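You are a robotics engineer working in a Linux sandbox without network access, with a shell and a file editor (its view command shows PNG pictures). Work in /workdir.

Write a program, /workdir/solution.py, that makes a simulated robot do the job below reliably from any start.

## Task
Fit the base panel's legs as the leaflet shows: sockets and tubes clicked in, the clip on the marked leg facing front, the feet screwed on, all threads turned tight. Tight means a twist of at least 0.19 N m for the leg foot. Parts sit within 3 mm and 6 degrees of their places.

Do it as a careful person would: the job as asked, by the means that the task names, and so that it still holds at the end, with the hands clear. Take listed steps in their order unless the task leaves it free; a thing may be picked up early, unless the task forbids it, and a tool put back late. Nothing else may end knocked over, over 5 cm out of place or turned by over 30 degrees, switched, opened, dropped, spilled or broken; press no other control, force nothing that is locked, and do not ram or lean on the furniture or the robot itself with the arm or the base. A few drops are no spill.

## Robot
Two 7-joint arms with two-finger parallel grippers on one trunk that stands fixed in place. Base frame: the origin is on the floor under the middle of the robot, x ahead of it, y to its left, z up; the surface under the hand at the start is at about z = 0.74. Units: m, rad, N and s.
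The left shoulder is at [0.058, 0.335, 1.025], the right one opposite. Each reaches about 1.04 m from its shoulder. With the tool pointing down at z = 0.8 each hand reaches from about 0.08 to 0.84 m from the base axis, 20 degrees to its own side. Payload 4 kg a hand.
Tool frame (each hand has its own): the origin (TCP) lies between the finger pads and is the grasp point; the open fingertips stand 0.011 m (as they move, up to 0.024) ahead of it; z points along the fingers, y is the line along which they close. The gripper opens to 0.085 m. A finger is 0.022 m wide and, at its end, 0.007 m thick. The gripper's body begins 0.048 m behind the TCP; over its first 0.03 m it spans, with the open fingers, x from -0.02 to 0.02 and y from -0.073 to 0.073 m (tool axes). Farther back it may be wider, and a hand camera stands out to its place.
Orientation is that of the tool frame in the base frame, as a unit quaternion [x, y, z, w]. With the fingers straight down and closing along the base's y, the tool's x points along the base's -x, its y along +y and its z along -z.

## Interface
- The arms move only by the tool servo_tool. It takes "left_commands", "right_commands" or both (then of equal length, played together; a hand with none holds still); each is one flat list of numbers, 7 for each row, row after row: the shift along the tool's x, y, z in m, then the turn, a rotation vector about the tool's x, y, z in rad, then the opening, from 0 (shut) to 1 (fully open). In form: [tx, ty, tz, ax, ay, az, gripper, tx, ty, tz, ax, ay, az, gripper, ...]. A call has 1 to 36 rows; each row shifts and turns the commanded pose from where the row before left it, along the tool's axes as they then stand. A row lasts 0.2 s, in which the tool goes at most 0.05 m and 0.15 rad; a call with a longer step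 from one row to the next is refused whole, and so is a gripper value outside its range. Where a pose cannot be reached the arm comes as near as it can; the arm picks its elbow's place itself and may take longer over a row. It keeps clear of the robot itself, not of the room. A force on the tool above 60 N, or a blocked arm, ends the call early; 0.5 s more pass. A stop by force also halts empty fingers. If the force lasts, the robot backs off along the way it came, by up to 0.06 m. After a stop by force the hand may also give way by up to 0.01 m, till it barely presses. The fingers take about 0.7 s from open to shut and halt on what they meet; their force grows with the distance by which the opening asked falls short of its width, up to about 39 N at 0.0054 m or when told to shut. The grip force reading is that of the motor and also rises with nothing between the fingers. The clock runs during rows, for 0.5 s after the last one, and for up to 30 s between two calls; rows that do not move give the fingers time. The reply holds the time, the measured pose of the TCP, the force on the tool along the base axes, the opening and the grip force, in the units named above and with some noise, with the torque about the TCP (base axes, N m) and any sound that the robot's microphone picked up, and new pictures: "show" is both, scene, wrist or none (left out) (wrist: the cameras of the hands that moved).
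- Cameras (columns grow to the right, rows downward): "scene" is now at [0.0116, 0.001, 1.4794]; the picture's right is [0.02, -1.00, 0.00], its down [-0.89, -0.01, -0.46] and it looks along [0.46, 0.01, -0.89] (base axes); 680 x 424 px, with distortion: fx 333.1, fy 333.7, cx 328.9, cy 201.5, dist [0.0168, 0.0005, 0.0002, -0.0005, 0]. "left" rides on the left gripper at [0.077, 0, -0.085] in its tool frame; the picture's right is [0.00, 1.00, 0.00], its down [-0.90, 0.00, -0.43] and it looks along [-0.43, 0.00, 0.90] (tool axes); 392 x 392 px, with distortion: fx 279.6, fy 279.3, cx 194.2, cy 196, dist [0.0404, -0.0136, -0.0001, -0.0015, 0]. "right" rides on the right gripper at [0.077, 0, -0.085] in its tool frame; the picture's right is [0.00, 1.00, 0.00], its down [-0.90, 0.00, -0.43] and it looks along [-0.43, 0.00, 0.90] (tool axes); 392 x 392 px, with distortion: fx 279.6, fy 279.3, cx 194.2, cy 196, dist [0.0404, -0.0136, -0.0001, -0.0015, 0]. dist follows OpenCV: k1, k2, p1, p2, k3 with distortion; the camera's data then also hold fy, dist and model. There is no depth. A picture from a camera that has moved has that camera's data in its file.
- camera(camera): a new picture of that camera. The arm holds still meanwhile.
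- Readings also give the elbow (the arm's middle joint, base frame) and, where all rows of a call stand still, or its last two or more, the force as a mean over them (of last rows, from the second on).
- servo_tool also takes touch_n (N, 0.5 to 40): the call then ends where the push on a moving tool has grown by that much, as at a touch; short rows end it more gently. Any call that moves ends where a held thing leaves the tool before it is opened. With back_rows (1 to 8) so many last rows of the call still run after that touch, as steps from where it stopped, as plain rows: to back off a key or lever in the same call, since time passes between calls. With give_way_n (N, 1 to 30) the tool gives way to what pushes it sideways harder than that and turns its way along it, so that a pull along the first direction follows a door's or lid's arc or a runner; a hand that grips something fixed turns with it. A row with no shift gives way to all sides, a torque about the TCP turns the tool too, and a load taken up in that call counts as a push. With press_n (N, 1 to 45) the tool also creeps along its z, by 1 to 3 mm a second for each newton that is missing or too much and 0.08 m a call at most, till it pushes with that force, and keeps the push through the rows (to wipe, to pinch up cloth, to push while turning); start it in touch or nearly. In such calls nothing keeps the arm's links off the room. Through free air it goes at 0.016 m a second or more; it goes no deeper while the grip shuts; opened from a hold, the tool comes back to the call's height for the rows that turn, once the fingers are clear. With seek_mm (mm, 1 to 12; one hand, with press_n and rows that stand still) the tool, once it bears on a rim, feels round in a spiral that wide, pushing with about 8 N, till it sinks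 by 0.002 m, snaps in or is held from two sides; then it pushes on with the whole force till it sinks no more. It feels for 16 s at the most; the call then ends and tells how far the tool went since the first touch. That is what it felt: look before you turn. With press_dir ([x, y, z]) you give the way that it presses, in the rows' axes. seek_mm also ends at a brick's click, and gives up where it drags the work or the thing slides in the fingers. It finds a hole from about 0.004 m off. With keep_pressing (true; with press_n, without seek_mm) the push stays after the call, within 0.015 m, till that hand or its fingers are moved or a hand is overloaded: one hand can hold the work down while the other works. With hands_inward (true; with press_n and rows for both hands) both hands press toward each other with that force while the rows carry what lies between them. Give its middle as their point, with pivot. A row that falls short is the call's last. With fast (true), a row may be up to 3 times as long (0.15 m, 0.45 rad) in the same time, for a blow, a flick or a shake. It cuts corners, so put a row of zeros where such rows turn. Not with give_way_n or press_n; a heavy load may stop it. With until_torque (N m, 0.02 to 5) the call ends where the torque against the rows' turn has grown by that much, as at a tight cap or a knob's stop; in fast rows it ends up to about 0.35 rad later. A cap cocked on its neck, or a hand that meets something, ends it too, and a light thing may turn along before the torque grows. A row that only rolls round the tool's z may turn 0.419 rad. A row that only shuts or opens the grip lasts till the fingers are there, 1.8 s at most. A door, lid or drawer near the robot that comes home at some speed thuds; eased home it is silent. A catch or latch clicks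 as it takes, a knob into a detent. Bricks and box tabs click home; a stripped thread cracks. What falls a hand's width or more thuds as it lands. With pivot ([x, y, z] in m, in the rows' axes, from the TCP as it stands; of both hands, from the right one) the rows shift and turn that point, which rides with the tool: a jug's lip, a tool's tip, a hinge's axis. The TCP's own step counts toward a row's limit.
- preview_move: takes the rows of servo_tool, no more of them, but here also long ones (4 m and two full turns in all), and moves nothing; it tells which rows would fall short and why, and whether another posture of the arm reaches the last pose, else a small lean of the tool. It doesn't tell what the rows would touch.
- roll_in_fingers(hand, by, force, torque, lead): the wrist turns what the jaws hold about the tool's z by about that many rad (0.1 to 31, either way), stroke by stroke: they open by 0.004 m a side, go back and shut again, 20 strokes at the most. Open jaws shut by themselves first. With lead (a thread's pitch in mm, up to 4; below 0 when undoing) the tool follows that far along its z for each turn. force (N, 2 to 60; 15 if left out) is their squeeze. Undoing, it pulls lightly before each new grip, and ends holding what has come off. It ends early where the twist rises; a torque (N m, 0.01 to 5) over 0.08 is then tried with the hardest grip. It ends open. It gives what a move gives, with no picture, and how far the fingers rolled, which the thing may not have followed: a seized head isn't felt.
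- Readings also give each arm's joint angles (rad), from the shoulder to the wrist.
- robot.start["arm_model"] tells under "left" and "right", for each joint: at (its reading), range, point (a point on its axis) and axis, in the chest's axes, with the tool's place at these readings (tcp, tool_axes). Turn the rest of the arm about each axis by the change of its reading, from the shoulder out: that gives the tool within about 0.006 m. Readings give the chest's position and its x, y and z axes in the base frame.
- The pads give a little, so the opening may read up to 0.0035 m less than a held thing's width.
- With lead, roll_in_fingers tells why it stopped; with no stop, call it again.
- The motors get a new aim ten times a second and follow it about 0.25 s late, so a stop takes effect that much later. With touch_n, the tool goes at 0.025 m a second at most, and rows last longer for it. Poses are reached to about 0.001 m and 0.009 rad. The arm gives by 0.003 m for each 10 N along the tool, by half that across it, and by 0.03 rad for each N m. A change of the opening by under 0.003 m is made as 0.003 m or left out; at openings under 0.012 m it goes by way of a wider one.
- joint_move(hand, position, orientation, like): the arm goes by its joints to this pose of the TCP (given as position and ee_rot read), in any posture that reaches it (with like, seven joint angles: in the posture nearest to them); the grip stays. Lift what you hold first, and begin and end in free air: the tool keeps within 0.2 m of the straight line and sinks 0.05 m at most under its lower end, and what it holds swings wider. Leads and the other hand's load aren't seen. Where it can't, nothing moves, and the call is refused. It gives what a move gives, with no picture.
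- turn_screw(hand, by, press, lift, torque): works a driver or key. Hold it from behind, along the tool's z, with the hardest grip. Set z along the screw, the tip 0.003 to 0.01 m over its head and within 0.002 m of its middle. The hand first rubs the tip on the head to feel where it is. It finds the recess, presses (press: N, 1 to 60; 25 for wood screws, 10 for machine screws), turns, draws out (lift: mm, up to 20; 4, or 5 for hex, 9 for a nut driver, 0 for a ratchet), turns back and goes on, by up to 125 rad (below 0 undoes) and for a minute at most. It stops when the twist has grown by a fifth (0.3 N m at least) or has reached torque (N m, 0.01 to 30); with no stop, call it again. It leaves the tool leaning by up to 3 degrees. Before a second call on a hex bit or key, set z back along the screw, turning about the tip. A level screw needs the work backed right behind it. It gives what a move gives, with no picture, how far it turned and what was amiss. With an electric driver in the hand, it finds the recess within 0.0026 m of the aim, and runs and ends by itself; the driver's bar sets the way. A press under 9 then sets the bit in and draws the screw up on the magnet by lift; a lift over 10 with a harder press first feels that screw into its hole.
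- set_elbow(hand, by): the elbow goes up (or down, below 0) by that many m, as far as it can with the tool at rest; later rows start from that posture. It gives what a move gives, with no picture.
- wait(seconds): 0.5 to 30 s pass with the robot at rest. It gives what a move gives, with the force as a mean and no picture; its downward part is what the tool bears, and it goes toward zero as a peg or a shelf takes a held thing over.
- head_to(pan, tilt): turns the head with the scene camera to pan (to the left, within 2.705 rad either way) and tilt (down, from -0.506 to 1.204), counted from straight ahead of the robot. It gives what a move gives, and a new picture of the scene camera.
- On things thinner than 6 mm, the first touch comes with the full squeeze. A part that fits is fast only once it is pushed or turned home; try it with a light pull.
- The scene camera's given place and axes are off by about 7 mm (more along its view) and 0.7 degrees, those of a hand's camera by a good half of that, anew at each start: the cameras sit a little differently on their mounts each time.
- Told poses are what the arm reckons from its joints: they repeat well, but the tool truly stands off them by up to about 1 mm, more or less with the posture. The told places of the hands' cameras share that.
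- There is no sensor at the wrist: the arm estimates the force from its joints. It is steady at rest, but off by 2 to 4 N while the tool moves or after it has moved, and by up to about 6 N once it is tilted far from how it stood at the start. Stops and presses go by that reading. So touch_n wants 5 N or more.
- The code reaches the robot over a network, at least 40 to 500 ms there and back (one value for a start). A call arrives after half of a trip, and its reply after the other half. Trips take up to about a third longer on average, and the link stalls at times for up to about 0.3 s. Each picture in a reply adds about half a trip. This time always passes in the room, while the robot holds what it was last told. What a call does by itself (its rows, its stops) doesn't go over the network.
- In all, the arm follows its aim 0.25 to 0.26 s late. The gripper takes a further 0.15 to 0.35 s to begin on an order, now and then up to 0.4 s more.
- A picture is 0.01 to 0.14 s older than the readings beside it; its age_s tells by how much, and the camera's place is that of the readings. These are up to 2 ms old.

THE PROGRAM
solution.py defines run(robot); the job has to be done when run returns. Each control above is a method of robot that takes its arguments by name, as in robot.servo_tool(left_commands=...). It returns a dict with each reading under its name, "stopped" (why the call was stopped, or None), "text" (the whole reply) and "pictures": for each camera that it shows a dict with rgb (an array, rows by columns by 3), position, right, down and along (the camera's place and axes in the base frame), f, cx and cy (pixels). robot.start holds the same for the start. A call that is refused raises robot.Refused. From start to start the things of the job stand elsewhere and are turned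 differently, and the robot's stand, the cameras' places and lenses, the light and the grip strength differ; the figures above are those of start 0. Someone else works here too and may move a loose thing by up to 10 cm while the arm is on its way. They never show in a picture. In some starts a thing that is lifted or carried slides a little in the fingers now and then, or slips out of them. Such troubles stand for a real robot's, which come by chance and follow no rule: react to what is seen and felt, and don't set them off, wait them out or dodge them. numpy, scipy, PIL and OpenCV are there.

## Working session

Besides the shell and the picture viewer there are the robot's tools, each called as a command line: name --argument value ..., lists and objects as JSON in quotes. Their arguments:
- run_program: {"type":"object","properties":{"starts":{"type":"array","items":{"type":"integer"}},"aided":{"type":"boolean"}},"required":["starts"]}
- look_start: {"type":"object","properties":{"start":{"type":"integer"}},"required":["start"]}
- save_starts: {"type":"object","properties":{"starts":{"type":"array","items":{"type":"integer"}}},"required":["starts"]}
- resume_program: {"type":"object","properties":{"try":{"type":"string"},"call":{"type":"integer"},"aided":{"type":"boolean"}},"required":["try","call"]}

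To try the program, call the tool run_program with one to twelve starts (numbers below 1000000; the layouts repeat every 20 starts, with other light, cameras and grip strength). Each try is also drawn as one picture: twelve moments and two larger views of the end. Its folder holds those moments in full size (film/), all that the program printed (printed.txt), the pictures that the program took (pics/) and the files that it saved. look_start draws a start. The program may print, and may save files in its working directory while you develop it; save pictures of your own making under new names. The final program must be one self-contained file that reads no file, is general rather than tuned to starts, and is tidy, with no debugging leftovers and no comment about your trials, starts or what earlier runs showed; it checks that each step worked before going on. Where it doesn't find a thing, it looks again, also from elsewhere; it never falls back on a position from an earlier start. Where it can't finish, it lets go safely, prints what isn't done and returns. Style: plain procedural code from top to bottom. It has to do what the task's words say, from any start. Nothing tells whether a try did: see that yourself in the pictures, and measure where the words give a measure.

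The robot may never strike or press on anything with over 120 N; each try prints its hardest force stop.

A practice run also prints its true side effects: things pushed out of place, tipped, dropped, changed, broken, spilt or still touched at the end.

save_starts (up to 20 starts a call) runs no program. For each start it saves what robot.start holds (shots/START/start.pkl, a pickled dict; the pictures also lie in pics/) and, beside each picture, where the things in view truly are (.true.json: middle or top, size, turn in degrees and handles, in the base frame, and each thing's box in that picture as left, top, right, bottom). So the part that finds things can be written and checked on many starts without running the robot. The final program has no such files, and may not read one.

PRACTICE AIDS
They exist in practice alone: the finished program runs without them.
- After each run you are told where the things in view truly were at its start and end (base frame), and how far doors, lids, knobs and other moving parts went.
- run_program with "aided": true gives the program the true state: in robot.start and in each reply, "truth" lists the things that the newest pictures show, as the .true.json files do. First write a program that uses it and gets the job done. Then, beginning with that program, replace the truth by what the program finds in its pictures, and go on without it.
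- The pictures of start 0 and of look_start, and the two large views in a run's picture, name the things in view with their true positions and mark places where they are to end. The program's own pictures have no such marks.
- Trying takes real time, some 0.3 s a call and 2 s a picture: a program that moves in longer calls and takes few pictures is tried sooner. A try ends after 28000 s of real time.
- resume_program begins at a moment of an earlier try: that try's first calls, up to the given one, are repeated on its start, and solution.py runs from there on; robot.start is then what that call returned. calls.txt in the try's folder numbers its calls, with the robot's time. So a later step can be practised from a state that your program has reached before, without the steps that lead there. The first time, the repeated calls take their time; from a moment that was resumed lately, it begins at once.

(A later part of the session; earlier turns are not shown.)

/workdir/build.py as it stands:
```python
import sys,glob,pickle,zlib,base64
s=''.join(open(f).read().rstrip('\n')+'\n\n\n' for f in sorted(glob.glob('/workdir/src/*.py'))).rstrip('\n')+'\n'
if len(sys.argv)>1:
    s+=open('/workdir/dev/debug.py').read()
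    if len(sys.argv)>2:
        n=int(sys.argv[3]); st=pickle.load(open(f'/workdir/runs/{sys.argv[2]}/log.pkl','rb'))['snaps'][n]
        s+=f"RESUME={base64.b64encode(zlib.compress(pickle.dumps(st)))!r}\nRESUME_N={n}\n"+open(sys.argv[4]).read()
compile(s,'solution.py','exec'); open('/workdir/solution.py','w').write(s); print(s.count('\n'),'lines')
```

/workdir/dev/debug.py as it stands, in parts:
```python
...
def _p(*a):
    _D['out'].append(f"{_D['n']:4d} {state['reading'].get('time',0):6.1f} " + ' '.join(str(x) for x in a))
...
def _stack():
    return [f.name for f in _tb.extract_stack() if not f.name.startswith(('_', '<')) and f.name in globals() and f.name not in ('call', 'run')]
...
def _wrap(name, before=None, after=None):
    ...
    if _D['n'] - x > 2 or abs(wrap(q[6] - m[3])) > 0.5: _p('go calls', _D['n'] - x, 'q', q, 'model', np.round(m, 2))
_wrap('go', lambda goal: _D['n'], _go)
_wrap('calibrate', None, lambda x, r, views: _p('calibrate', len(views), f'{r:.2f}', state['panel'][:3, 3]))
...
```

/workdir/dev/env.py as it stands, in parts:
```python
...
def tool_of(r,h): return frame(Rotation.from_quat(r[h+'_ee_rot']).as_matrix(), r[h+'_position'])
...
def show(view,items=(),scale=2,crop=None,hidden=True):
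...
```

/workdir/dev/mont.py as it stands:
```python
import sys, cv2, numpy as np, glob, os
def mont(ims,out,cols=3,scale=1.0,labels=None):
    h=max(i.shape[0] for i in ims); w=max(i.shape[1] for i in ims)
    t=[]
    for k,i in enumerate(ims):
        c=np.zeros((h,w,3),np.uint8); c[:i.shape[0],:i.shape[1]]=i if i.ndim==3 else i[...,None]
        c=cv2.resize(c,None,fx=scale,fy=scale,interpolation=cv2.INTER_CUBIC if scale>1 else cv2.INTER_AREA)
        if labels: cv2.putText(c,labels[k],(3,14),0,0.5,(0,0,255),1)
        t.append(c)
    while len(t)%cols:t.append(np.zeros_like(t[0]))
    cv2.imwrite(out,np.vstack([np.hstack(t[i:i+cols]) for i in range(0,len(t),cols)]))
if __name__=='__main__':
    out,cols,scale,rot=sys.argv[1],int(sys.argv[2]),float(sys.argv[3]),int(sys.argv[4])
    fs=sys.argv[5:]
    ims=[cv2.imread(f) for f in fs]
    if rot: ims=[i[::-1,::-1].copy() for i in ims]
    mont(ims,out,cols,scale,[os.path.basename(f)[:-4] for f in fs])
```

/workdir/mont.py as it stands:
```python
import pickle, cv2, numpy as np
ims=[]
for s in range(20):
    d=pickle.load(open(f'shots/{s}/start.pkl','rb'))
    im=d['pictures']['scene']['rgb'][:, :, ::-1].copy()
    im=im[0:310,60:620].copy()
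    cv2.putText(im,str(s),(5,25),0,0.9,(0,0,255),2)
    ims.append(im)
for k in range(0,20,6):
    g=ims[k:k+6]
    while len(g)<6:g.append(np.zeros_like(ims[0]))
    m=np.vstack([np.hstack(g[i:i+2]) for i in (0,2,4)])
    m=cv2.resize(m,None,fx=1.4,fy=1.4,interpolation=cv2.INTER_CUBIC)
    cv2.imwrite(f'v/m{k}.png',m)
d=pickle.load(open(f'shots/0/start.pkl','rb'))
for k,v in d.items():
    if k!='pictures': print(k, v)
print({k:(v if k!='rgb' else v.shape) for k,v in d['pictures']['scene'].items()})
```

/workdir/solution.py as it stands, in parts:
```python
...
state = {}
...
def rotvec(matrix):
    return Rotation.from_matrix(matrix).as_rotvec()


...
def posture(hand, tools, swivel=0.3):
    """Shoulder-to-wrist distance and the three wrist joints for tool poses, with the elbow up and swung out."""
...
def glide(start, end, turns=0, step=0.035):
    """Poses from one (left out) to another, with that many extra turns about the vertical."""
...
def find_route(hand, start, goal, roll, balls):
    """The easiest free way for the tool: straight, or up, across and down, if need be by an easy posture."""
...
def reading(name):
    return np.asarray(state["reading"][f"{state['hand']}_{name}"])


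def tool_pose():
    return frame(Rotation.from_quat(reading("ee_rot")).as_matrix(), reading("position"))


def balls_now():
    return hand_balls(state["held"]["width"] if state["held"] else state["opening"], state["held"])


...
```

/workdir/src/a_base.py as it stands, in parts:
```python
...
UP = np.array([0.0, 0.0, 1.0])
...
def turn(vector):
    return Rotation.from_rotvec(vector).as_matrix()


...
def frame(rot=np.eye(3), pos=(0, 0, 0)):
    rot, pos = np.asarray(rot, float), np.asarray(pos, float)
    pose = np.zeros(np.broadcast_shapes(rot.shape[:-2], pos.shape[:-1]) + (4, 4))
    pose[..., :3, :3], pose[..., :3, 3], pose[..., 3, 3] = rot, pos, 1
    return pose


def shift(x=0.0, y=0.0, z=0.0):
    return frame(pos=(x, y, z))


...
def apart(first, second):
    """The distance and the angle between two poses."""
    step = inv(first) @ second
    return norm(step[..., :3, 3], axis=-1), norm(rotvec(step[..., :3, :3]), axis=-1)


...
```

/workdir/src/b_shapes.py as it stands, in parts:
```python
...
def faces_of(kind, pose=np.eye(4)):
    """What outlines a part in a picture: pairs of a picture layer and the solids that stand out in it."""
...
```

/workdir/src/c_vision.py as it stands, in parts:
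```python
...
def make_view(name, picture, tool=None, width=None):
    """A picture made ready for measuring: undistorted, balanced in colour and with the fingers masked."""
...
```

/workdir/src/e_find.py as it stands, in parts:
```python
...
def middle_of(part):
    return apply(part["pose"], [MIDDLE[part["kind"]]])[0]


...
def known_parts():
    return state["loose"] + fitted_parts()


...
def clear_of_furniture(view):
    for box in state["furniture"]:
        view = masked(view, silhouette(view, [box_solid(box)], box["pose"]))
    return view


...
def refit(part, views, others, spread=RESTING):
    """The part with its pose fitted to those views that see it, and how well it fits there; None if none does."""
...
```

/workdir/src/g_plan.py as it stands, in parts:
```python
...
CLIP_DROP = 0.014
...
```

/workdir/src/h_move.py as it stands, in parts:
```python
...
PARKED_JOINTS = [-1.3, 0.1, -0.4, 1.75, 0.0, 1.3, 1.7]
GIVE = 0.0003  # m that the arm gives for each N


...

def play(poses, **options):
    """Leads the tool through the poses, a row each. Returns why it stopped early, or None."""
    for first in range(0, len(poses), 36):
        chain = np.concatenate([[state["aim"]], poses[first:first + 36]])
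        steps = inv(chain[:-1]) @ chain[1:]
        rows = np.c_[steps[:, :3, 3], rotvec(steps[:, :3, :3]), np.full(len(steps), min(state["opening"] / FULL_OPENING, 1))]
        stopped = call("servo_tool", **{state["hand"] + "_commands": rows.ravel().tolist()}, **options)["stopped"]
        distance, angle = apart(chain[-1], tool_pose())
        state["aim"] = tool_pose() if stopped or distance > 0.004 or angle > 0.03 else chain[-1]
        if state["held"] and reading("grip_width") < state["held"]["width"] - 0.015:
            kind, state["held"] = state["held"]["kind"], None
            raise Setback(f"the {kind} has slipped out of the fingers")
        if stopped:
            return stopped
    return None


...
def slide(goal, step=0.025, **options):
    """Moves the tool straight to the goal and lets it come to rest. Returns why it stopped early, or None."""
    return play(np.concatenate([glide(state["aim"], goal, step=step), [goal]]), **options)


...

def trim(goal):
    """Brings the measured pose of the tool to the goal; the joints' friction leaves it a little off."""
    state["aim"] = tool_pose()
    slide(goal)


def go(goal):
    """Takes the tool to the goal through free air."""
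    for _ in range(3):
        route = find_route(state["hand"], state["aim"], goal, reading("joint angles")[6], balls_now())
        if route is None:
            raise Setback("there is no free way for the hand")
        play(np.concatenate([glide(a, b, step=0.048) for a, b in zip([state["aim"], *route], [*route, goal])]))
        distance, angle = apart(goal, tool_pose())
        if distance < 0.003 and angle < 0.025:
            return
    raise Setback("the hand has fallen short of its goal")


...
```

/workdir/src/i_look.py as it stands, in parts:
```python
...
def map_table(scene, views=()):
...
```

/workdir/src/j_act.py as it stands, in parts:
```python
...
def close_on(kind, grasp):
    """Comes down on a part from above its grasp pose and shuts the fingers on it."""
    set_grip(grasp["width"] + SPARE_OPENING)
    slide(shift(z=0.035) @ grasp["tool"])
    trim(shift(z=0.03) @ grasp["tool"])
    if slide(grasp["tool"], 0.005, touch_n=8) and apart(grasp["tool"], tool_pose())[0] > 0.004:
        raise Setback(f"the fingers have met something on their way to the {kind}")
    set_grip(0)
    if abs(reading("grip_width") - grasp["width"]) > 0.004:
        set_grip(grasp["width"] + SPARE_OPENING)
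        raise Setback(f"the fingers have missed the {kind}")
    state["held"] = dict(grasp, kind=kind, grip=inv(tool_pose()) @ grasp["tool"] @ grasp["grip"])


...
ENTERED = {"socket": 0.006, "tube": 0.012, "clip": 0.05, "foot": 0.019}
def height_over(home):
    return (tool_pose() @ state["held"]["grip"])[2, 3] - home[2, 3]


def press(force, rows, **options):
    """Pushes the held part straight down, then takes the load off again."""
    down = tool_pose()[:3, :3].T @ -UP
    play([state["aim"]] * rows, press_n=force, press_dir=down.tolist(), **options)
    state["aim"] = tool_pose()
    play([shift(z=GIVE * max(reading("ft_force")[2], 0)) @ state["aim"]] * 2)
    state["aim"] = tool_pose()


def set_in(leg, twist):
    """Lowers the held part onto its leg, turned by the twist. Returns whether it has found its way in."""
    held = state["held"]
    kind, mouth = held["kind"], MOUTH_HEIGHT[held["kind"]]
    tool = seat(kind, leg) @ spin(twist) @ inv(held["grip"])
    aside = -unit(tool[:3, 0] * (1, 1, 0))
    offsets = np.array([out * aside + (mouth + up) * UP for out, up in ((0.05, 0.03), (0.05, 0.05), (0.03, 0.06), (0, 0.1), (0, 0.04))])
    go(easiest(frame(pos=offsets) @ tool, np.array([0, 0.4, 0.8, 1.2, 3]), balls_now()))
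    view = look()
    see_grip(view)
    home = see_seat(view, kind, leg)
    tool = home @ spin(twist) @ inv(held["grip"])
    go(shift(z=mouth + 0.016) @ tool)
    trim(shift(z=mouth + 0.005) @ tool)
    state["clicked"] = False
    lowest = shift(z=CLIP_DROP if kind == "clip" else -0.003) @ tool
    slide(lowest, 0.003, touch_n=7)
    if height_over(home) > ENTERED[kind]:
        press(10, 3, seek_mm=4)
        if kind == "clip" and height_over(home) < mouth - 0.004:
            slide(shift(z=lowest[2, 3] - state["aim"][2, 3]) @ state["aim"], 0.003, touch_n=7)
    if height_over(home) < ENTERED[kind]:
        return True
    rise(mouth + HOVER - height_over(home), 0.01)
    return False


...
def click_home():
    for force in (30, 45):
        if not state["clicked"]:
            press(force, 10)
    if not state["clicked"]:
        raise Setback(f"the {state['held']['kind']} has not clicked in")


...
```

run_program --starts '[3,0]' --aided true

```text
start 3: the program ran to its end; ended at 388 s after 168 calls; force stops 0; side effects: none; picture: runs/011_start3/film.png
truly, at the start (base frame, m): unit base panel middle [0.365, -0.087, 0.749], turned -87.0 degrees; leg clip middle [0.582, 0.33, 0.751], turned -89.0 degrees; leg socket middle [0.279, 0.264, 0.761], turned -71.0 degrees; leg tube middle [0.484, 0.177, 0.79], turned -75.0 degrees; leg foot middle [0.388, -0.548, 0.764], turned 145.0 degrees; leg socket middle [0.307, 0.184, 0.761], turned -71.0 degrees; leg tube middle [0.59, -0.256, 0.79], turned -123.0 degrees; leg foot middle [0.486, -0.439, 0.764], turned 80.0 degrees; leg socket middle [0.359, 0.292, 0.761], turned -71.0 degrees; leg tube middle [0.488, 0.247, 0.79], turned -82.0 degrees; leg foot middle [0.388, -0.327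, 0.767], turned -90.0 degrees; leg socket middle [0.387, 0.211, 0.761], turned -71.0 degrees; leg tube middle [0.558, -0.337, 0.756], turned -2.0 degrees; leg foot middle [0.388, -0.412, 0.767], turned -90.0 degrees; leaflet middle [0.709, 0.025, 0.873], turned -105.0 degrees; socket board middle [0.333, 0.238, 0.746], turned -71.0 degrees
truly, at the end (base frame, m): unit base panel middle [0.369, -0.082, 0.749], turned -89.0 degrees; leg clip middle [0.582, 0.33, 0.751], turned -89.0 degrees; leg socket middle [0.462, -0.215, 0.767], turned 91.0 degrees; leg tube middle [0.484, 0.177, 0.79], turned -75.0 degrees; leg foot middle [0.388, -0.548, 0.764], turned 145.0 degrees; leg socket middle [0.276, 0.051, 0.767], turned 92.0 degrees; leg tube middle [0.59, -0.256, 0.79], turned -123.0 degrees; leg foot middle [0.486, -0.439, 0.764], turned 80.0 degrees; leg socket middle [0.456, 0.055, 0.767], turned -89.0 degrees; leg tube middle [0.488, 0.247, 0.79], turned -82.0 degrees; leg foot middle [0.388, -0.327, 0.767], turned -90.0 degrees; leg socket middle [0.282, -0.219, 0.767], turned -88.0 degrees; leg tube middle [0.558, -0.337, 0.756], turned -2.0 degrees; leg foot middle [0.388, -0.412, 0.767], turned -90.0 degrees; foot board middle [0.345, -0.37, 0.752], turned -90.0 degrees
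Setback: the hand has fallen short of its goal.
Setback: the socket has slipped out of the fingers.
Setback: the tube is not where it was.
Setback: the tube is not where it was.
kind']} is not where it was")
<run_path>.Setback: the tube is not where it was

During handling of the above exception, another exception occurred:

Traceback (most recent call last):
  File "solution.py", line 1639, in run
    else: _run(robot)
          ~~~~^^^^^^^
  File "solution.py", line 1557, in run
    survey(kind, False)
    ~~~~~~^^^^^^^^^^^^^
  File "solution.py", line 1598, in _w
    try: r = f(*a, **k)
             ~^^^^^^^^^
  File "solution.py", line 1203, in survey
    scene = look_over_table()
  File "solution.py", line 1121, in look_over_table
    park()
    ~~~~^^
  File "solution.py", line 1098, in park
    go(rest)
    ~~^^^^^^
  File "solution.py", line 1598, in _w
    try: r = f(*a, **k)
             ~^^^^^^^^^
  File "solution.py", line 1082, in go
    raise Setback("the hand has fallen short of its goal")
<run_path>.Setback: the hand has fallen short of its goal

fitted 4 t 387.7 calls 168

start 0: the program ran to its end; ended at 343 s after 139 calls; force stops 0; side effects: none; picture: runs/011_start0/film.png
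truly, at the start (base frame, m): unit base panel middle [0.384, 0.072, 0.749], turned -86.0 degrees; leg clip middle [0.534, 0.505, 0.751], turned -115.0 degrees; leg socket middle [0.301, 0.47, 0.761], turned -115.0 degrees; leg tube middle [0.549, 0.351, 0.79], turned -97.0 degrees; leg foot middle [0.302, -0.178, 0.767], turned -90.0 degrees; leg socket middle [0.266, 0.393, 0.761], turned -115.0 degrees; leg tube middle [0.49, -0.204, 0.756], turned -145.0 degrees; leg foot middle [0.37, -0.377, 0.764], turned -56.0 degrees; leg socket middle [0.379, 0.434, 0.761], turned -115.0 degrees; leg tube middle [0.503, 0.415, 0.756], turned 176.0 degrees; leg foot middle [0.245, -0.331, 0.764], turned -104.0 degrees; leg socket middle [0.343, 0.357, 0.761], turned -115.0 degrees; leg tube middle [0.485, -0.347, 0.756], turned 102.0 degrees; leg foot middle [0.387, -0.263, 0.767], turned -90.0 degrees; leaflet middle [0.68, 0.058, 0.873], turned -96.0 degrees; foot board middle [0.345, -0.22, 0.752], turned -90.0 degrees
truly, at the end (base frame, m): unit base panel middle [0.382, 0.073, 0.749], turned -85.0 degrees; leg clip middle [0.534, 0.505, 0.751], turned -115.0 degrees; leg socket middle [0.301, 0.47, 0.761], turned -115.0 degrees; leg tube middle [0.549, 0.351, 0.79], turned -97.0 degrees; leg foot middle [0.302, -0.178, 0.767], turned -90.0 degrees; leg socket middle [0.266, 0.393, 0.761], turned -115.0 degrees; leg tube middle [0.49, -0.204, 0.756], turned -145.0 degrees; leg foot middle [0.37, -0.377, 0.764], turned -56.0 degrees; leg socket middle [0.461, 0.215, 0.767], turned -85.0 degrees; leg tube middle [0.503, 0.415, 0.756], turned 176.0 degrees; leg foot middle [0.245, -0.331, 0.764], turned -104.0 degrees; leg socket middle [0.4, 0.091, 0.777], turned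 -94.0 degrees; leg tube middle [0.485, -0.347, 0.756], turned 102.0 degrees; leg foot middle [0.387, -0.263, 0.767], turned -90.0 degrees; socket board middle [0.322, 0.413, 0.746], turned -115.0 degrees
Setback: the socket has slipped out of the fingers.
Setback: the hand has fallen short of its goal.
Setback: the hand has fallen short of its goal.
Setback: the hand has fallen short of its goal.
Setback: the hand has fallen short of its goal.
Setback: the hand has fallen short of its goal.
fitted 1 t 339.3 calls 139
```

```bash
cd /workdir; cut -c1-330 runs/011_start3/trace.txt | grep -v -E "^ +(File|~|\^|raise|try)" | head -120
```

```text
  13   40.2 !! go the hand has fallen short of its goal
  13   40.2 !! look_at the hand has fallen short of its goal
  28   76.7 !! go the hand has fallen short of its goal
  28   76.7 !! look_at the hand has fallen short of its goal
  31   85.0 !! go the hand has fallen short of its goal
  31   85.0 !! look_at the hand has fallen short of its goal
  34   92.9 !! go the hand has fallen short of its goal
  34   92.9 !! look_at the hand has fallen short of its goal
  36   97.1 calibrate 5 0.64 [ 0.3655 -0.087   0.7588]
  36   97.1 ===== socket loose ssssttttcffff cpu 7
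  36   97.1 take left [0.3891 0.2125 0.7631] tilt 0 leg 3 cost 0.2
  38  103.9 locate 1 merit 0.93 err [1.4 0.7 2. ] tilt 0.3/0 yaw 89.6 n 13
  40  108.0 locate 2 merit 0.95 err [1.4 0.5 1.7] tilt 0.5/0 yaw 89.6 n 13
  44  114.2    close_on/slide {'touch_n': 8} p [0.3882 0.2119 0.7821] F [0.5 2.1 1.8] M [-0.25  0.05  0.07] w 0.0564 j7 1.559 []
  45  115.9 grip slant 0 lean 0 w 0.042 f 37.0 [0.6816 0.1735 0.1495]
  47  118.1 see_grip d [0.5 0.1 0.9] [-0.   0.3  0.3] err [-1.6 -0.  -0.9] tilt 0.5/0 yaw 89.5
  47  118.1 set_in 3 180
  50  124.9 see_grip d [-0.3  0.2 -0.3] [-0.  -0.6 -0.1] err [-1.   0.2 -1.3] tilt 0.6/0 yaw -0.3
  50  124.9 panel d [1.4 0.1] 0.1 err [1.9 0.1] -0.4
  50  124.9 seat 3 [-0.2 -0.2] [ 0.2829 -0.226   0.7588]
  53  132.2    set_in/slide {'touch_n': 7} p [ 0.2844 -0.2266  0.7899] F [-1.3  1.2  1.7] M [ 0.08 -0.22  0.04] w 0.042 j7 1.422 ["stopped in row 8 (left hand): the force on the tool changed by as much as was asked; the commanded pose now lies on the row's line, as far along as the tool got"]
  53  132.2 set_in -> True h 1.9
  53  132.2 click_home
  54  134.8    click_home/press {'press_n': 30} p [ 0.2846 -0.2265  0.7866] F [-3.5 10.8 29.6] M [0.39 0.01 0.08] w 0.042 j7 1.421 []
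  55  135.8    click_home/press {} p [ 0.2846 -0.2265  0.7868] F [-1.9  5.6 16. ] M [ 0.21 -0.03  0.03] w 0.042 j7 1.421 []
  56  138.4    click_home/press {'press_n': 45} p [ 0.2844 -0.2262  0.7858] F [-4.9 17.  45.5] M [0.53 0.06 0.04] w 0.042 j7 1.421 ['heard: snap']
  57  139.4    click_home/press {} p [ 0.284  -0.226   0.7858] F [-2.8 10.4 24.2] M [ 0.29 -0.02  0.03] w 0.042 j7 1.421 []
  60  143.0 panel d [-0.  -0.6] -0.1 err [ 1.9 -0.5] -0.5
  60  143.0 ===== socket loose sssttttcffff cpu 8
  60  143.0 take left [0.3612 0.2924 0.764 ] tilt 0 leg 1 cost 0.2
  62  148.8 locate 1 merit 0.98 err [ 1.9 -0.4  1.4] tilt 0.2/0 yaw -0.3 n 12
  64  155.1 locate 2 merit 0.97 err [ 1.3 -0.1  1.4] tilt 0.2/0 yaw -0.4 n 12
  68  161.4    close_on/slide {'touch_n': 8} p [0.3606 0.2921 0.7823] F [-0.3  1.6  1.3] M [-0.12 -0.09  0.04] w 0.0564 j7 -0.642 []
  69  163.2 grip slant 0 lean 0 w 0.042 f 36.4 [0.2677 0.3464 0.5112]
  71  165.4 see_grip d [-0.6 -0.6  0.1] [ 0.1  0.1 -0. ] err [ 0.4  0.3 -1.1] tilt 0.3/0 yaw -0.3
  71  165.4 set_in 0 180
  73  169.0 see_grip d [-0.3  0.1 -0. ] [-0.  -0.1  0. ] err [-0.3 -0.7 -1.4] tilt 0.3/0 yaw -0.5
  73  169.0 panel d [-1.9  1. ] -0.0 err [-0.   0.5] -0.5
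  73  169.0 seat 0 [0.5 0.1] [0.4495 0.0524 0.7588]
  76  174.7    set_in/slide {'touch_n': 7} p [0.4509 0.0517 0.7896] F [-1.4 -0.1  2.1] M [ 0.1  -0.25  0.03] w 0.042 j7 -0.876 ["stopped in row 8 (left hand): the force on the tool changed by as much as was asked; the commanded pose now lies on the row's line, as far along as the tool got"]
  76  174.7 set_in -> True h 1.8
  76  174.7 click_home
  77  177.3    click_home/press {'press_n': 30} p [0.4514 0.0515 0.7869] F [-7.5  5.1 29.1] M [ 0.2  -0.1   0.03] w 0.042 j7 -0.878 []
  78  178.2    click_home/press {} p [0.4513 0.0516 0.7872] F [-3.5  1.  11.3] M [ 0.16 -0.27 -0.03] w 0.042 j7 -0.876 []
  79  180.8    click_home/press {'press_n': 45} p [0.4511 0.052  0.7857] F [-11.3   8.   45.4] M [0.27 0.15 0.02] w 0.042 j7 -0.873 ['heard: snap']
  80  181.8    click_home/press {} p [0.4509 0.0521 0.7858] F [-4.5  2.3 18.5] M [0.25 0.11 0.04] w 0.042 j7 -0.871 []
  83  185.4 panel d [0.2 0.5] 0.0 err [0.2 1. ] -0.5
  83  185.4 ===== socket loose ssttttcffff cpu 10
  83  185.4 take left [0.3074 0.1839 0.7647] tilt 0 leg 2 cost 0.1
  85  189.9 locate 1 merit 0.96 err [1.8 0.4 1.8] tilt 0.3/0 yaw -0.4 n 11
  87  194.1 locate 2 merit 0.97 err [1.2 0.2 1.3] tilt 0.3/0 yaw -0.4 n 11
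  91  200.2    close_on/slide {'touch_n': 8} p [0.3075 0.1845 0.7815] F [-0.6 -0.4  1.2] M [ 0.12 -0.04  0.04] w 0.0564 j7 -1.075 []
  92  202.1 grip slant 0 lean 0 w 0.042 f 36.2 [0.3824 0.0132 0.012 ]
  94  204.3 see_grip d [-0.6 -0.1  0.3] [ 0.  -0.4 -0.2] err [-0.1  0.2 -1.3] tilt 0.0/0 yaw -0.1
  94  204.3 set_in 2 0
  96  211.3 see_grip d [-0.9 -0.   0.3] [-0.  -0.1  0.1] err [-1.3  0.2 -0.7] tilt 0.2/0 yaw -0.4
  96  211.3 panel d [ 1.2 -1.4] -0.0 err [ 1.4 -0.4] -0.5
  96  211.3 seat 2 [-0.3  0.2] [0.2703 0.0437 0.7588]
  99  216.5    set_in/slide {'touch_n': 7} p [0.2689 0.0429 0.7966] F [0.3 1.1 0.1] M [-0.05  0.06 -0.13] w 0.042 j7 1.269 ["stopped in row 5 (left hand): the force on the tool changed by as much as was asked; the commanded pose now lies on the row's line, as far along as the tool got"]
 100  230.7    set_in/press {'press_n': 10, 'seek_mm': 4} p [0.2751 0.0508 0.7885] F [-9.1  3.  10.4] M [-0.04 -0.19 -0.03] w 0.042 j7 1.295 ['the left tool went since the first touch: [0.0062, 0.0074, -0.0002]']
 101  231.7    set_in/press {} p [0.2769 0.0505 0.7891] F [-5.6  0.8  2.9] M [ 0.06 -0.19  0.02] w 0.042 j7 1.293 []
 101  231.7 set_in -> True h 1.1
 101  231.7 click_home
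 102  234.3    click_home/press {'press_n': 30} p [0.2769 0.0505 0.7869] F [-7.1  5.9 29.4] M [ 0.22 -0.14  0.12] w 0.042 j7 1.279 ['heard: snap']
 103  235.3    click_home/press {} p [0.277  0.0507 0.7869] F [-5.6  2.1  6.7] M [ 0.12 -0.25  0.09] w 0.042 j7 1.283 []
 106  238.4 panel d [4.2 4.9] -1.3 err [ 1.6 -0.5] 0.2
 106  238.4 ===== socket loose sttttcffff cpu 11
 106  238.4 take left [0.2797 0.265  0.7642] tilt 0 leg 1 cost 0.5
 109  247.3 !! go the hand has fallen short of its goal
 109  247.3 !! look_at the hand has fallen short of its goal
 109  247.3 !! take the hand has fallen short of its goal
 109  247.3 !! fit_next the hand has fallen short of its goal
 109  247.3 back_off
 110  248.7 survey
 114  256.6 ===== socket loose sttttcffff cpu 14
 114  256.6 take right [0.2805 0.2641 0.7641] tilt 0 leg 1 cost 0.6
 116  266.2 locate 1 merit 0.83 err [-0.5  0.5  0.8] tilt 0.3/0 yaw 89.8 n 10
 117  268.6 go calls 1 q [-1.665 -1.042 -2.347  0.97  -0.686  1.358  1.065] model [ 0.65 -0.31  1.24  0.52]
 118  268.6 locate 2 merit 0.86 err [-0.2  0.3  1.2] tilt 1.3/0 yaw 89.6 n 10
 122  274.8    close_on/slide {'touch_n': 8} p [0.2788 0.264  0.7814] F [-0.7 -1.3  0.8] M [ 0.12 -0.21  0.16] w 0.0561 j7 1.112 []
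 123  276.5 grip slant 1 lean 0 w 0.042 f 36.7 [-0.3972 -0.1624 -0.3024]
 125  278.7 see_grip d [-0.8 -0.2  1.5] [-0.  -0.6  0.2] err [-0.7 -0.3  0.7] tilt 1.0/0 yaw 89.4
 125  278.7 set_in 1 0
 126  283.1    set_in/go {} p [ 0.3995 -0.0177  0.8804] F [-0.2  0.9  0.1] M [-0.07  0.15  0.15] w 0.0195 j7 -0.271 ['heard: thud', 'stopped in row 19 (right hand): the held thing left the tool; the commanded pose is now the measured one']
 126  283.1 !! go the socket has slipped out of the fingers
 126  283.1 !! set_in the socket has slipped out of the fingers
 126  283.1 !! fit_next the socket has slipped out of the fingers
 126  283.1 back_off
 127  284.5 survey
 130  291.4 ===== socket loose sttttcffff cpu 17
 130  291.4 take right [0.3713 0.0123 0.7798] tilt 0 leg 1 cost 0.6
 133  302.2 locate 1 merit 0.82 err [-0.8  0.  -0.6] tilt 0.1/0 yaw 0.0 n 10
 135  306.4 locate 2 merit 0.88 err [-0.4 -0.1 -0. ] tilt 0.2/0 yaw -0.1 n 10
 139  312.3    close_on/slide {'touch_n': 8} p [0.3712 0.0126 0.7968] F [ 0.9 -0.5  0. ] M [-0.03  0.06  0.27] w 0.0561 j7 0.279 []
 140  314.2 grip slant 0 lean 0 w 0.042 f 36.4 [-0.3428 -0.2082  0.542 ]
 142  316.4 see_grip d [-0.9 -0.1 -0.4] [-0.  -0.4 -0. ] err [-0.7  0.2 -0.2] tilt 0.3/0 yaw -0.0
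 142  316.4 set_in 1 0
 144  321.0 see_grip d [ 0.5 -0.5  0.1] [ 0.1  0.4 -0.1] err [-1.  -0.6  0. ] tilt 0.2/0 yaw 0.3
 144  321.0 panel d [-1.   1.2] 0.0 err [0.6 0.6] 0.2
 144  321.0 seat 1 [ 0.  -0.1] [ 0.4624 -0.2145  0.7588]
 147  326.9    set_in/slide {'touch_n': 7} p [ 0.4626 -0.2143  0.7883] F [ 0.7 -1.4  2.2] M [ 0.18 -0.02  0.21] w 0.042 j7 -0.679 ["stopped in row 8 (right hand): the force on the tool changed by as much as was asked; the commanded pose now lies on the row's line, as far along as the tool got"]
 147  326.9 set_in -> True h 0.8
 147  326.9 click_home
 148  329.5    click_home/press {'press_n': 30} p [ 0.4626 -0.2144  0.7854] F [-4.9 -3.5 29.2] M [0.05 0.08 0.15] w 0.042 j7 -0.684 ['heard: snap']
 149  330.5    click_home/press {} p [ 0.4626 -0.2144  0.7854] F [-0.8 -2.1 11.3] M [0.13 0.03 0.12] w 0.042 j7 -0.682 []
 152  334.0 panel d [0.1 0.3] -0.0 err [0.7 0.9] 0.1
 152  334.0 ===== tube loose ttttcffff cpu 19
 152  334.0 take left [ 0.6216 -0.2711  0.7567] tilt 90 leg 0 cost 3.2
 157  351.2 !! locate the tube is not where it was
 157  351.2 !! take the tube is not where it was
 157  351.2 !! fit_next the tube is not where it was
 157  351.2 back_off
 158  352.9 survey
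 161  360.8 ===== tube loose ttttcffff cpu 24
 161  360.8 take left [ 0.6216 -0.2712  0.7567] tilt 90 leg 0 cost 3.2
 164  375.1 !! locate the tube is not where it was
 164  375.1 !! take the tube is not where it was
 164  375.1 !! fit_next the tube is not where it was
 164  375.1 back_off
 165  377.0 survey
```

```bash
cd /workdir; sed -n '9,14p' runs/011_start3/calls.txt | cut -c1-250; python - <<'E'
def sub(f,a,b,n=1):
    s=open(f).read(); assert a in s,(f,a); open(f,'w').write(s.replace(a,b) if n==0 else s.replace(a,b,n))
sub('dev/debug.py',"_wrap('go', lambda","""def _pl(x, r, poses, **o):
    e = inv(poses[-1]) @ tool_pose(); st = _stack()
    if not o and (norm(e[:3, 3]) > 0.0025 or norm(rotvec(e[:3, :3])) > 0.02) and 'press' not in st:
        _p('  off', '/'.join(st[-2:]), len(poses), (e[:3, 3] * 1e3).round(1), rotvec(e[:3, :3]).round(3), 'q0', x, 'q', reading('joint angles'), 'model', np.round(posture(state['hand'], poses[-1]), 2), poses[-1][:3, 3].round(3), poses[-1][:3, 2].round(2))
_wrap('play', lambda poses, **o: reading('joint angles'), _pl)
_wrap('go', lambda""")
E
cat > dev/r_probe.py <<'E'
E
cat > /tmp/probe.py <<'E'
_fit_next = fit_next
def fit_next(kind): raise SystemExit
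E
python build.py d; python - <<'E'
s=open('/workdir/solution.py').read()
s+='''
def fit_next(kind): raise KeyError
_go0 = go
def go(goal):
    route = find_route(state["hand"], state["aim"], goal, reading("joint angles")[6], balls_now())
    if route is not None:
        chain = np.concatenate([[state["aim"]]] + [glide(a, b, step=0.048) for a, b in zip([state["aim"], *route], [*route, goal])])[:37]
        steps = inv(chain[:-1]) @ chain[1:]
        rows = np.c_[steps[:, :3, 3], rotvec(steps[:, :3, :3]), np.ones(len(steps))]
        _p('preview', state['robot'].preview_move(**{state["hand"] + "_commands": rows.ravel().tolist()})['text'][:700])
    _go0(goal)
'''
open('/workdir/solution.py','w').write(s)
E
```

```text
9 32.5 s servo_tool
10 32.6 s camera
11 36.5 s servo_tool
12 38.3 s servo_tool
13 40.2 s servo_tool
14 44.8 s servo_tool
1649 lines
```

run_program --starts '[3]' --aided true

```text
start 3: the program ran to its end; ended at 92 s after 48 calls; force stops 0; side effects: none; picture: runs/012_start3/film.png
truly, at the start (base frame, m): unit base panel middle [0.365, -0.087, 0.749], turned -87.0 degrees; leg clip middle [0.582, 0.33, 0.751], turned -89.0 degrees; leg socket middle [0.279, 0.264, 0.761], turned -71.0 degrees; leg tube middle [0.484, 0.177, 0.79], turned -75.0 degrees; leg foot middle [0.388, -0.548, 0.764], turned 145.0 degrees; leg socket middle [0.307, 0.184, 0.761], turned -71.0 degrees; leg tube middle [0.59, -0.256, 0.79], turned -123.0 degrees; leg foot middle [0.486, -0.439, 0.764], turned 80.0 degrees; leg socket middle [0.359, 0.292, 0.761], turned -71.0 degrees; leg tube middle [0.488, 0.247, 0.79], turned -82.0 degrees; leg foot middle [0.388, -0.327, 0.767], turned -90.0 degrees; leg socket middle [0.387, 0.211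, 0.761], turned -71.0 degrees; leg tube middle [0.558, -0.337, 0.756], turned -2.0 degrees; leg foot middle [0.388, -0.412, 0.767], turned -90.0 degrees; leaflet middle [0.709, 0.025, 0.873], turned -105.0 degrees; socket board middle [0.333, 0.238, 0.746], turned -71.0 degrees
truly, at the end (base frame, m): unit base panel middle [0.365, -0.087, 0.749], turned -87.0 degrees; leg clip middle [0.582, 0.33, 0.751], turned -89.0 degrees; leg socket middle [0.279, 0.264, 0.761], turned -71.0 degrees; leg tube middle [0.484, 0.177, 0.79], turned -75.0 degrees; leg foot middle [0.388, -0.548, 0.764], turned 145.0 degrees; leg socket middle [0.307, 0.184, 0.761], turned -71.0 degrees; leg tube middle [0.59, -0.256, 0.79], turned -123.0 degrees; leg foot middle [0.486, -0.439, 0.764], turned 80.0 degrees; leg socket middle [0.359, 0.292, 0.761], turned -71.0 degrees; leg tube middle [0.488, 0.247, 0.79], turned -82.0 degrees; leg foot middle [0.388, -0.327, 0.767], turned -90.0 degrees; leg socket middle [0.387, 0.211, 0.761], turned -71.0 degrees; leg tube middle [0.558, -0.337, 0.756], turned -2.0 degrees; leg foot middle [0.388, -0.412, 0.767], turned -90.0 degrees; socket board middle [0.333, 0.238, 0.746], turned -71.0 degrees; leaflet middle [0.709, 0.025, 0.873], turned -105.0 degrees
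Traceback (most recent call last):
  File "solution.py", line 1644, in run
    else: _run(robot)
          ~~~~^^^^^^^
  File "solution.py", line 1552, in run
    fit_next(kind)
    ~~~~~~~~^^^^^^
  File "solution.py", line 1651, in fit_next
    def fit_next(kind): raise KeyError
                        ^^^^^^^^^^^^^^
KeyError

fitted 0 t 92.0 calls 35
```

```bash
cd /workdir; cut -c1-420 runs/012_start3/trace.txt | grep -v -E "^ +(File|~|\^|raise|try)" | head -50
```

```text
   6   22.9 preview every row is in reach
   8   29.6 preview every row is in reach
  10   32.9 preview every row is in reach
  11   37.0   off go/go 16 [ 0.2 -3.3 -1.5] [-0.002  0.001 -0.003] q0 [-0.625  0.609 -0.689  1.279  0.206  1.442  1.908] q [-0.148  0.208 -0.819  1.721 -0.072  1.11   0.953] model [ 0.49 -0.02  1.11  0.84] [ 0.37  -0.065  1.049] [-0.    0.27 -0.96]
  12   38.8   off go/go 6 [ 0.2 -3.2 -1.5] [-0.002  0.001 -0.003] q0 [-0.148  0.208 -0.819  1.721 -0.072  1.11   0.953] q [-0.148  0.208 -0.819  1.721 -0.072  1.11   0.955] model [ 0.49 -0.02  1.11  0.84] [ 0.37  -0.065  1.049] [-0.    0.27 -0.96]
  13   40.6   off go/go 6 [ 0.2 -3.2 -1.5] [-0.002  0.001 -0.003] q0 [-0.148  0.208 -0.819  1.721 -0.072  1.11   0.955] q [-0.148  0.208 -0.819  1.721 -0.072  1.11   0.955] model [ 0.49 -0.02  1.11  0.84] [ 0.37  -0.065  1.049] [-0.    0.27 -0.96]
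  13   40.6 !! go the hand has fallen short of its goal
  13   40.6 !! look_at the hand has fallen short of its goal
  13   40.6 preview every row is in reach
  15   45.4 preview every row is in reach
  17   49.9 preview every row is in reach
  19   54.4 preview every row is in reach
  21   62.7 preview every row is in reach
  22   66.9   off go/go 17 [1.4 2.  0.7] [-0.002  0.003  0.002] q0 [-1.316  0.136 -0.422  1.616  0.054  1.4    1.93 ] q [-0.845  0.019 -0.986  1.993 -0.18   1.185  1.854] model [0.41 0.03 1.15 1.53] [0.319 0.235 1.01 ] [-0.06 -0.17 -0.98]
  23   66.9 preview every row is in reach
  25   70.2 preview every row is in reach
  26   74.3   off go/go 16 [0.3 4.  0.5] [-0.002  0.003  0.004] q0 [-0.384  0.621 -0.841  1.335  0.267  1.37   1.511] q [ 0.368  0.49  -0.778  1.388  0.216  1.155  0.468] model [0.57 0.11 1.15 0.54] [ 0.37  -0.102  1.049] [-0.   -0.27 -0.96]
  27   76.2   off go/go 6 [0.2 4.  0.7] [-0.002  0.003  0.004] q0 [ 0.368  0.49  -0.778  1.388  0.216  1.155  0.468] q [ 0.368  0.49  -0.778  1.388  0.216  1.155  0.468] model [0.57 0.11 1.15 0.54] [ 0.37  -0.102  1.049] [-0.   -0.27 -0.96]
  28   78.2 go calls 3 q [ 0.367  0.496 -0.777  1.377  0.218  1.162  0.475] model [0.57 0.11 1.15 0.54]
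  29   78.2 preview every row is in reach
  31   83.1 preview every row is in reach
  33   87.5 preview every row is in reach
  35   92.0 calibrate 8 0.65 [ 0.3657 -0.0867  0.7588]
  35   92.0 Traceback (most recent call last):
    else: _run(robot)
    fit_next(kind)
    def fit_next(kind): raise KeyError
KeyError

  35   92.0 end [] cpu 9
```

```bash
cd /workdir; python - <<'E'
def sub(f,a,b,n=1):
    s=open(f).read(); assert a in s,(f,a); open(f,'w').write(s.replace(a,b) if n==0 else s.replace(a,b,n))
sub('src/h_move.py','''        distance, angle = apart(chain[-1], tool_pose())
        state["aim"] = tool_pose() if stopped or distance > 0.004 or angle > 0.03 else chain[-1]
''','''        state["aim"] = aim_after(chain[-1], stopped)
''')
sub('src/h_move.py','''def play(poses''','''def aim_after(asked, stopped):
    """The pose that the next rows start from. Friction leaves the measured orientation off it by a little."""
    tool = tool_pose()
    lag = rotvec(asked[:3, :3].T @ tool[:3, :3])
    reset = norm(lag) > 0.02 or "measured one" in (stopped or "")
    return frame(asked[:3, :3] @ turn(lag * (1 if reset else 0.15)), tool[:3, 3])


def play(poses''')
sub('src/h_move.py','''def trim(goal):
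    """Brings the measured pose of the tool to the goal; the joints' friction leaves it a little off."""
    state["aim"] = tool_pose()
    slide(goal)


''','')
sub('src/h_move.py','distance < 0.003 and angle < 0.025','distance < 0.006 and angle < 0.03')
sub('src/h_move.py','GIVE = 0.0003  # m that the arm gives for each N\n','')
sub('src/j_act.py','''    slide(shift(z=0.035) @ grasp["tool"])
    trim(shift(z=0.03) @ grasp["tool"])
''','''    slide(shift(z=0.045) @ grasp["tool"])
    slide(shift(z=0.03) @ grasp["tool"])
''')
sub('src/j_act.py','trim(shift(z=mouth + 0.005) @ tool)','slide(shift(z=mouth + 0.005) @ tool)')
sub('src/j_act.py','''    """Pushes the held part straight down, then takes the load off again."""
    down = tool_pose()[:3, :3].T @ -UP
    play([state["aim"]] * rows, press_n=force, press_dir=down.tolist(), **options)
    state["aim"] = tool_pose()
    play([shift(z=GIVE * max(reading("ft_force")[2], 0)) @ state["aim"]] * 2)
    state["aim"] = tool_pose()
''','''    """Pushes the held part straight down with this force."""
    play([state["aim"]] * rows, press_n=force, press_dir=(state["aim"][:3, :3].T @ -UP).tolist(), **options)
''')
sub('src/j_act.py','''    if height_over(home) > ENTERED[kind]:
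        press(10, 3, seek_mm=4)
        if kind == "clip" and height_over(home) < mouth - 0.004:
            slide(shift(z=lowest[2, 3] - state["aim"][2, 3]) @ state["aim"], 0.003, touch_n=7)
''','''    for feeling in ({}, dict(seek_mm=3)):
        if height_over(home) > ENTERED[kind]:
            press(12, 6, **feeling)
    if kind == "clip" and CLIP_DROP + 0.002 < height_over(home) < mouth - 0.004:
        slide(shift(z=lowest[2, 3] - state["aim"][2, 3]) @ state["aim"], 0.003, touch_n=7)
''')
sub('src/j_act.py','''            press(force, 10)
''','''            press(force, 10)
    press(3, 10)
''')
E
cat >> dev/env.py <<'E'

def load(run):
    """log entries of a run, each with a function view() that rebuilds its view in the logged state"""
    D=pickle.load(open(f'/workdir/runs/{run}/log.pkl','rb'))
    fs=sorted(f for f in glob.glob(f'/workdir/runs/{run}/pics/*.png') if not os.path.basename(f).startswith('000'))
    J=[json.load(open(f[:-4]+'.json')) for f in fs]; k=0
    for e in D['log']:
        while not (fs[k].endswith(e['cam']+'.png') and norm(np.array(J[k]['position'])-e['pic']['position'])<2e-4): k+=1
        e['file']=fs[k]; k+=1
    return D['log']
import copy
def view_of(e,restore=True):
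    if restore: state.clear(); state.update(copy.deepcopy(e['state']))
    c=e['cam']; pic=dict(e['pic'],rgb=cv2.imread(e['file'])[...,::-1])
    return make_view(c,pic,*(() if c=='scene' else (tool_of(e['reading'],c),e['reading'][c+'_grip_width'])))
E
cd dev; cat > t1.py <<'E'
from env import *
L=load('011_start3')
ims=[]
for e in L:
    if e['cam']=='scene' and e['n']>100 and e['n']<135:
        v=view_of(e); print(e['n'],[(p['kind'][0],middle_of(p).round(2).tolist(),round(p['merit'],2),round(refit(p,[clear_of_furniture(v)],[o for o in known_parts() if o is not p])['merit'],2)) for p in state['loose'] if p['kind']=='tube'])
        map_table(v); print('   ',[(p['kind'][0],middle_of(p).round(2).tolist(),round(p['merit'],2)) for p in state['loose'] if p['kind']=='tube'])
        ims.append(show(v,[(faces_of(q['kind']),q['pose']) for q in known_parts()],2)[50:650,100:1300])
mont(ims[-1:],'/workdir/v/a.png',1,1)
E
python t1.py
```

```text
114 [('t', [0.56, -0.34, 0.76], np.float64(0.96), np.float64(0.82)), ('t', [0.48, 0.18, 0.79], np.float64(0.94), np.float64(0.55)), ('t', [0.59, -0.26, 0.79], np.float64(0.93), np.float64(0.62)), ('t', [0.49, 0.25, 0.79], np.float64(0.87), np.float64(0.56))]
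    [('t', [0.56, -0.34, 0.76], np.float64(0.82)), ('t', [0.62, -0.27, 0.76], np.float64(0.73)), ('t', [0.49, 0.25, 0.79], np.float64(0.58)), ('t', [0.48, 0.18, 0.79], np.float64(0.54))]
130 [('t', [0.56, -0.34, 0.76], np.float64(0.82), np.float64(0.82)), ('t', [0.62, -0.27, 0.76], np.float64(0.73), np.float64(0.71)), ('t', [0.49, 0.25, 0.79], np.float64(0.58), np.float64(0.54)), ('t', [0.48, 0.18, 0.79], np.float64(0.54), np.float64(0.54))]
    [('t', [0.56, -0.34, 0.76], np.float64(0.82)), ('t', [0.62, -0.27, 0.76], np.float64(0.74)), ('t', [0.49, 0.25, 0.79], np.float64(0.57)), ('t', [0.48, 0.18, 0.79], np.float64(0.52))]
```

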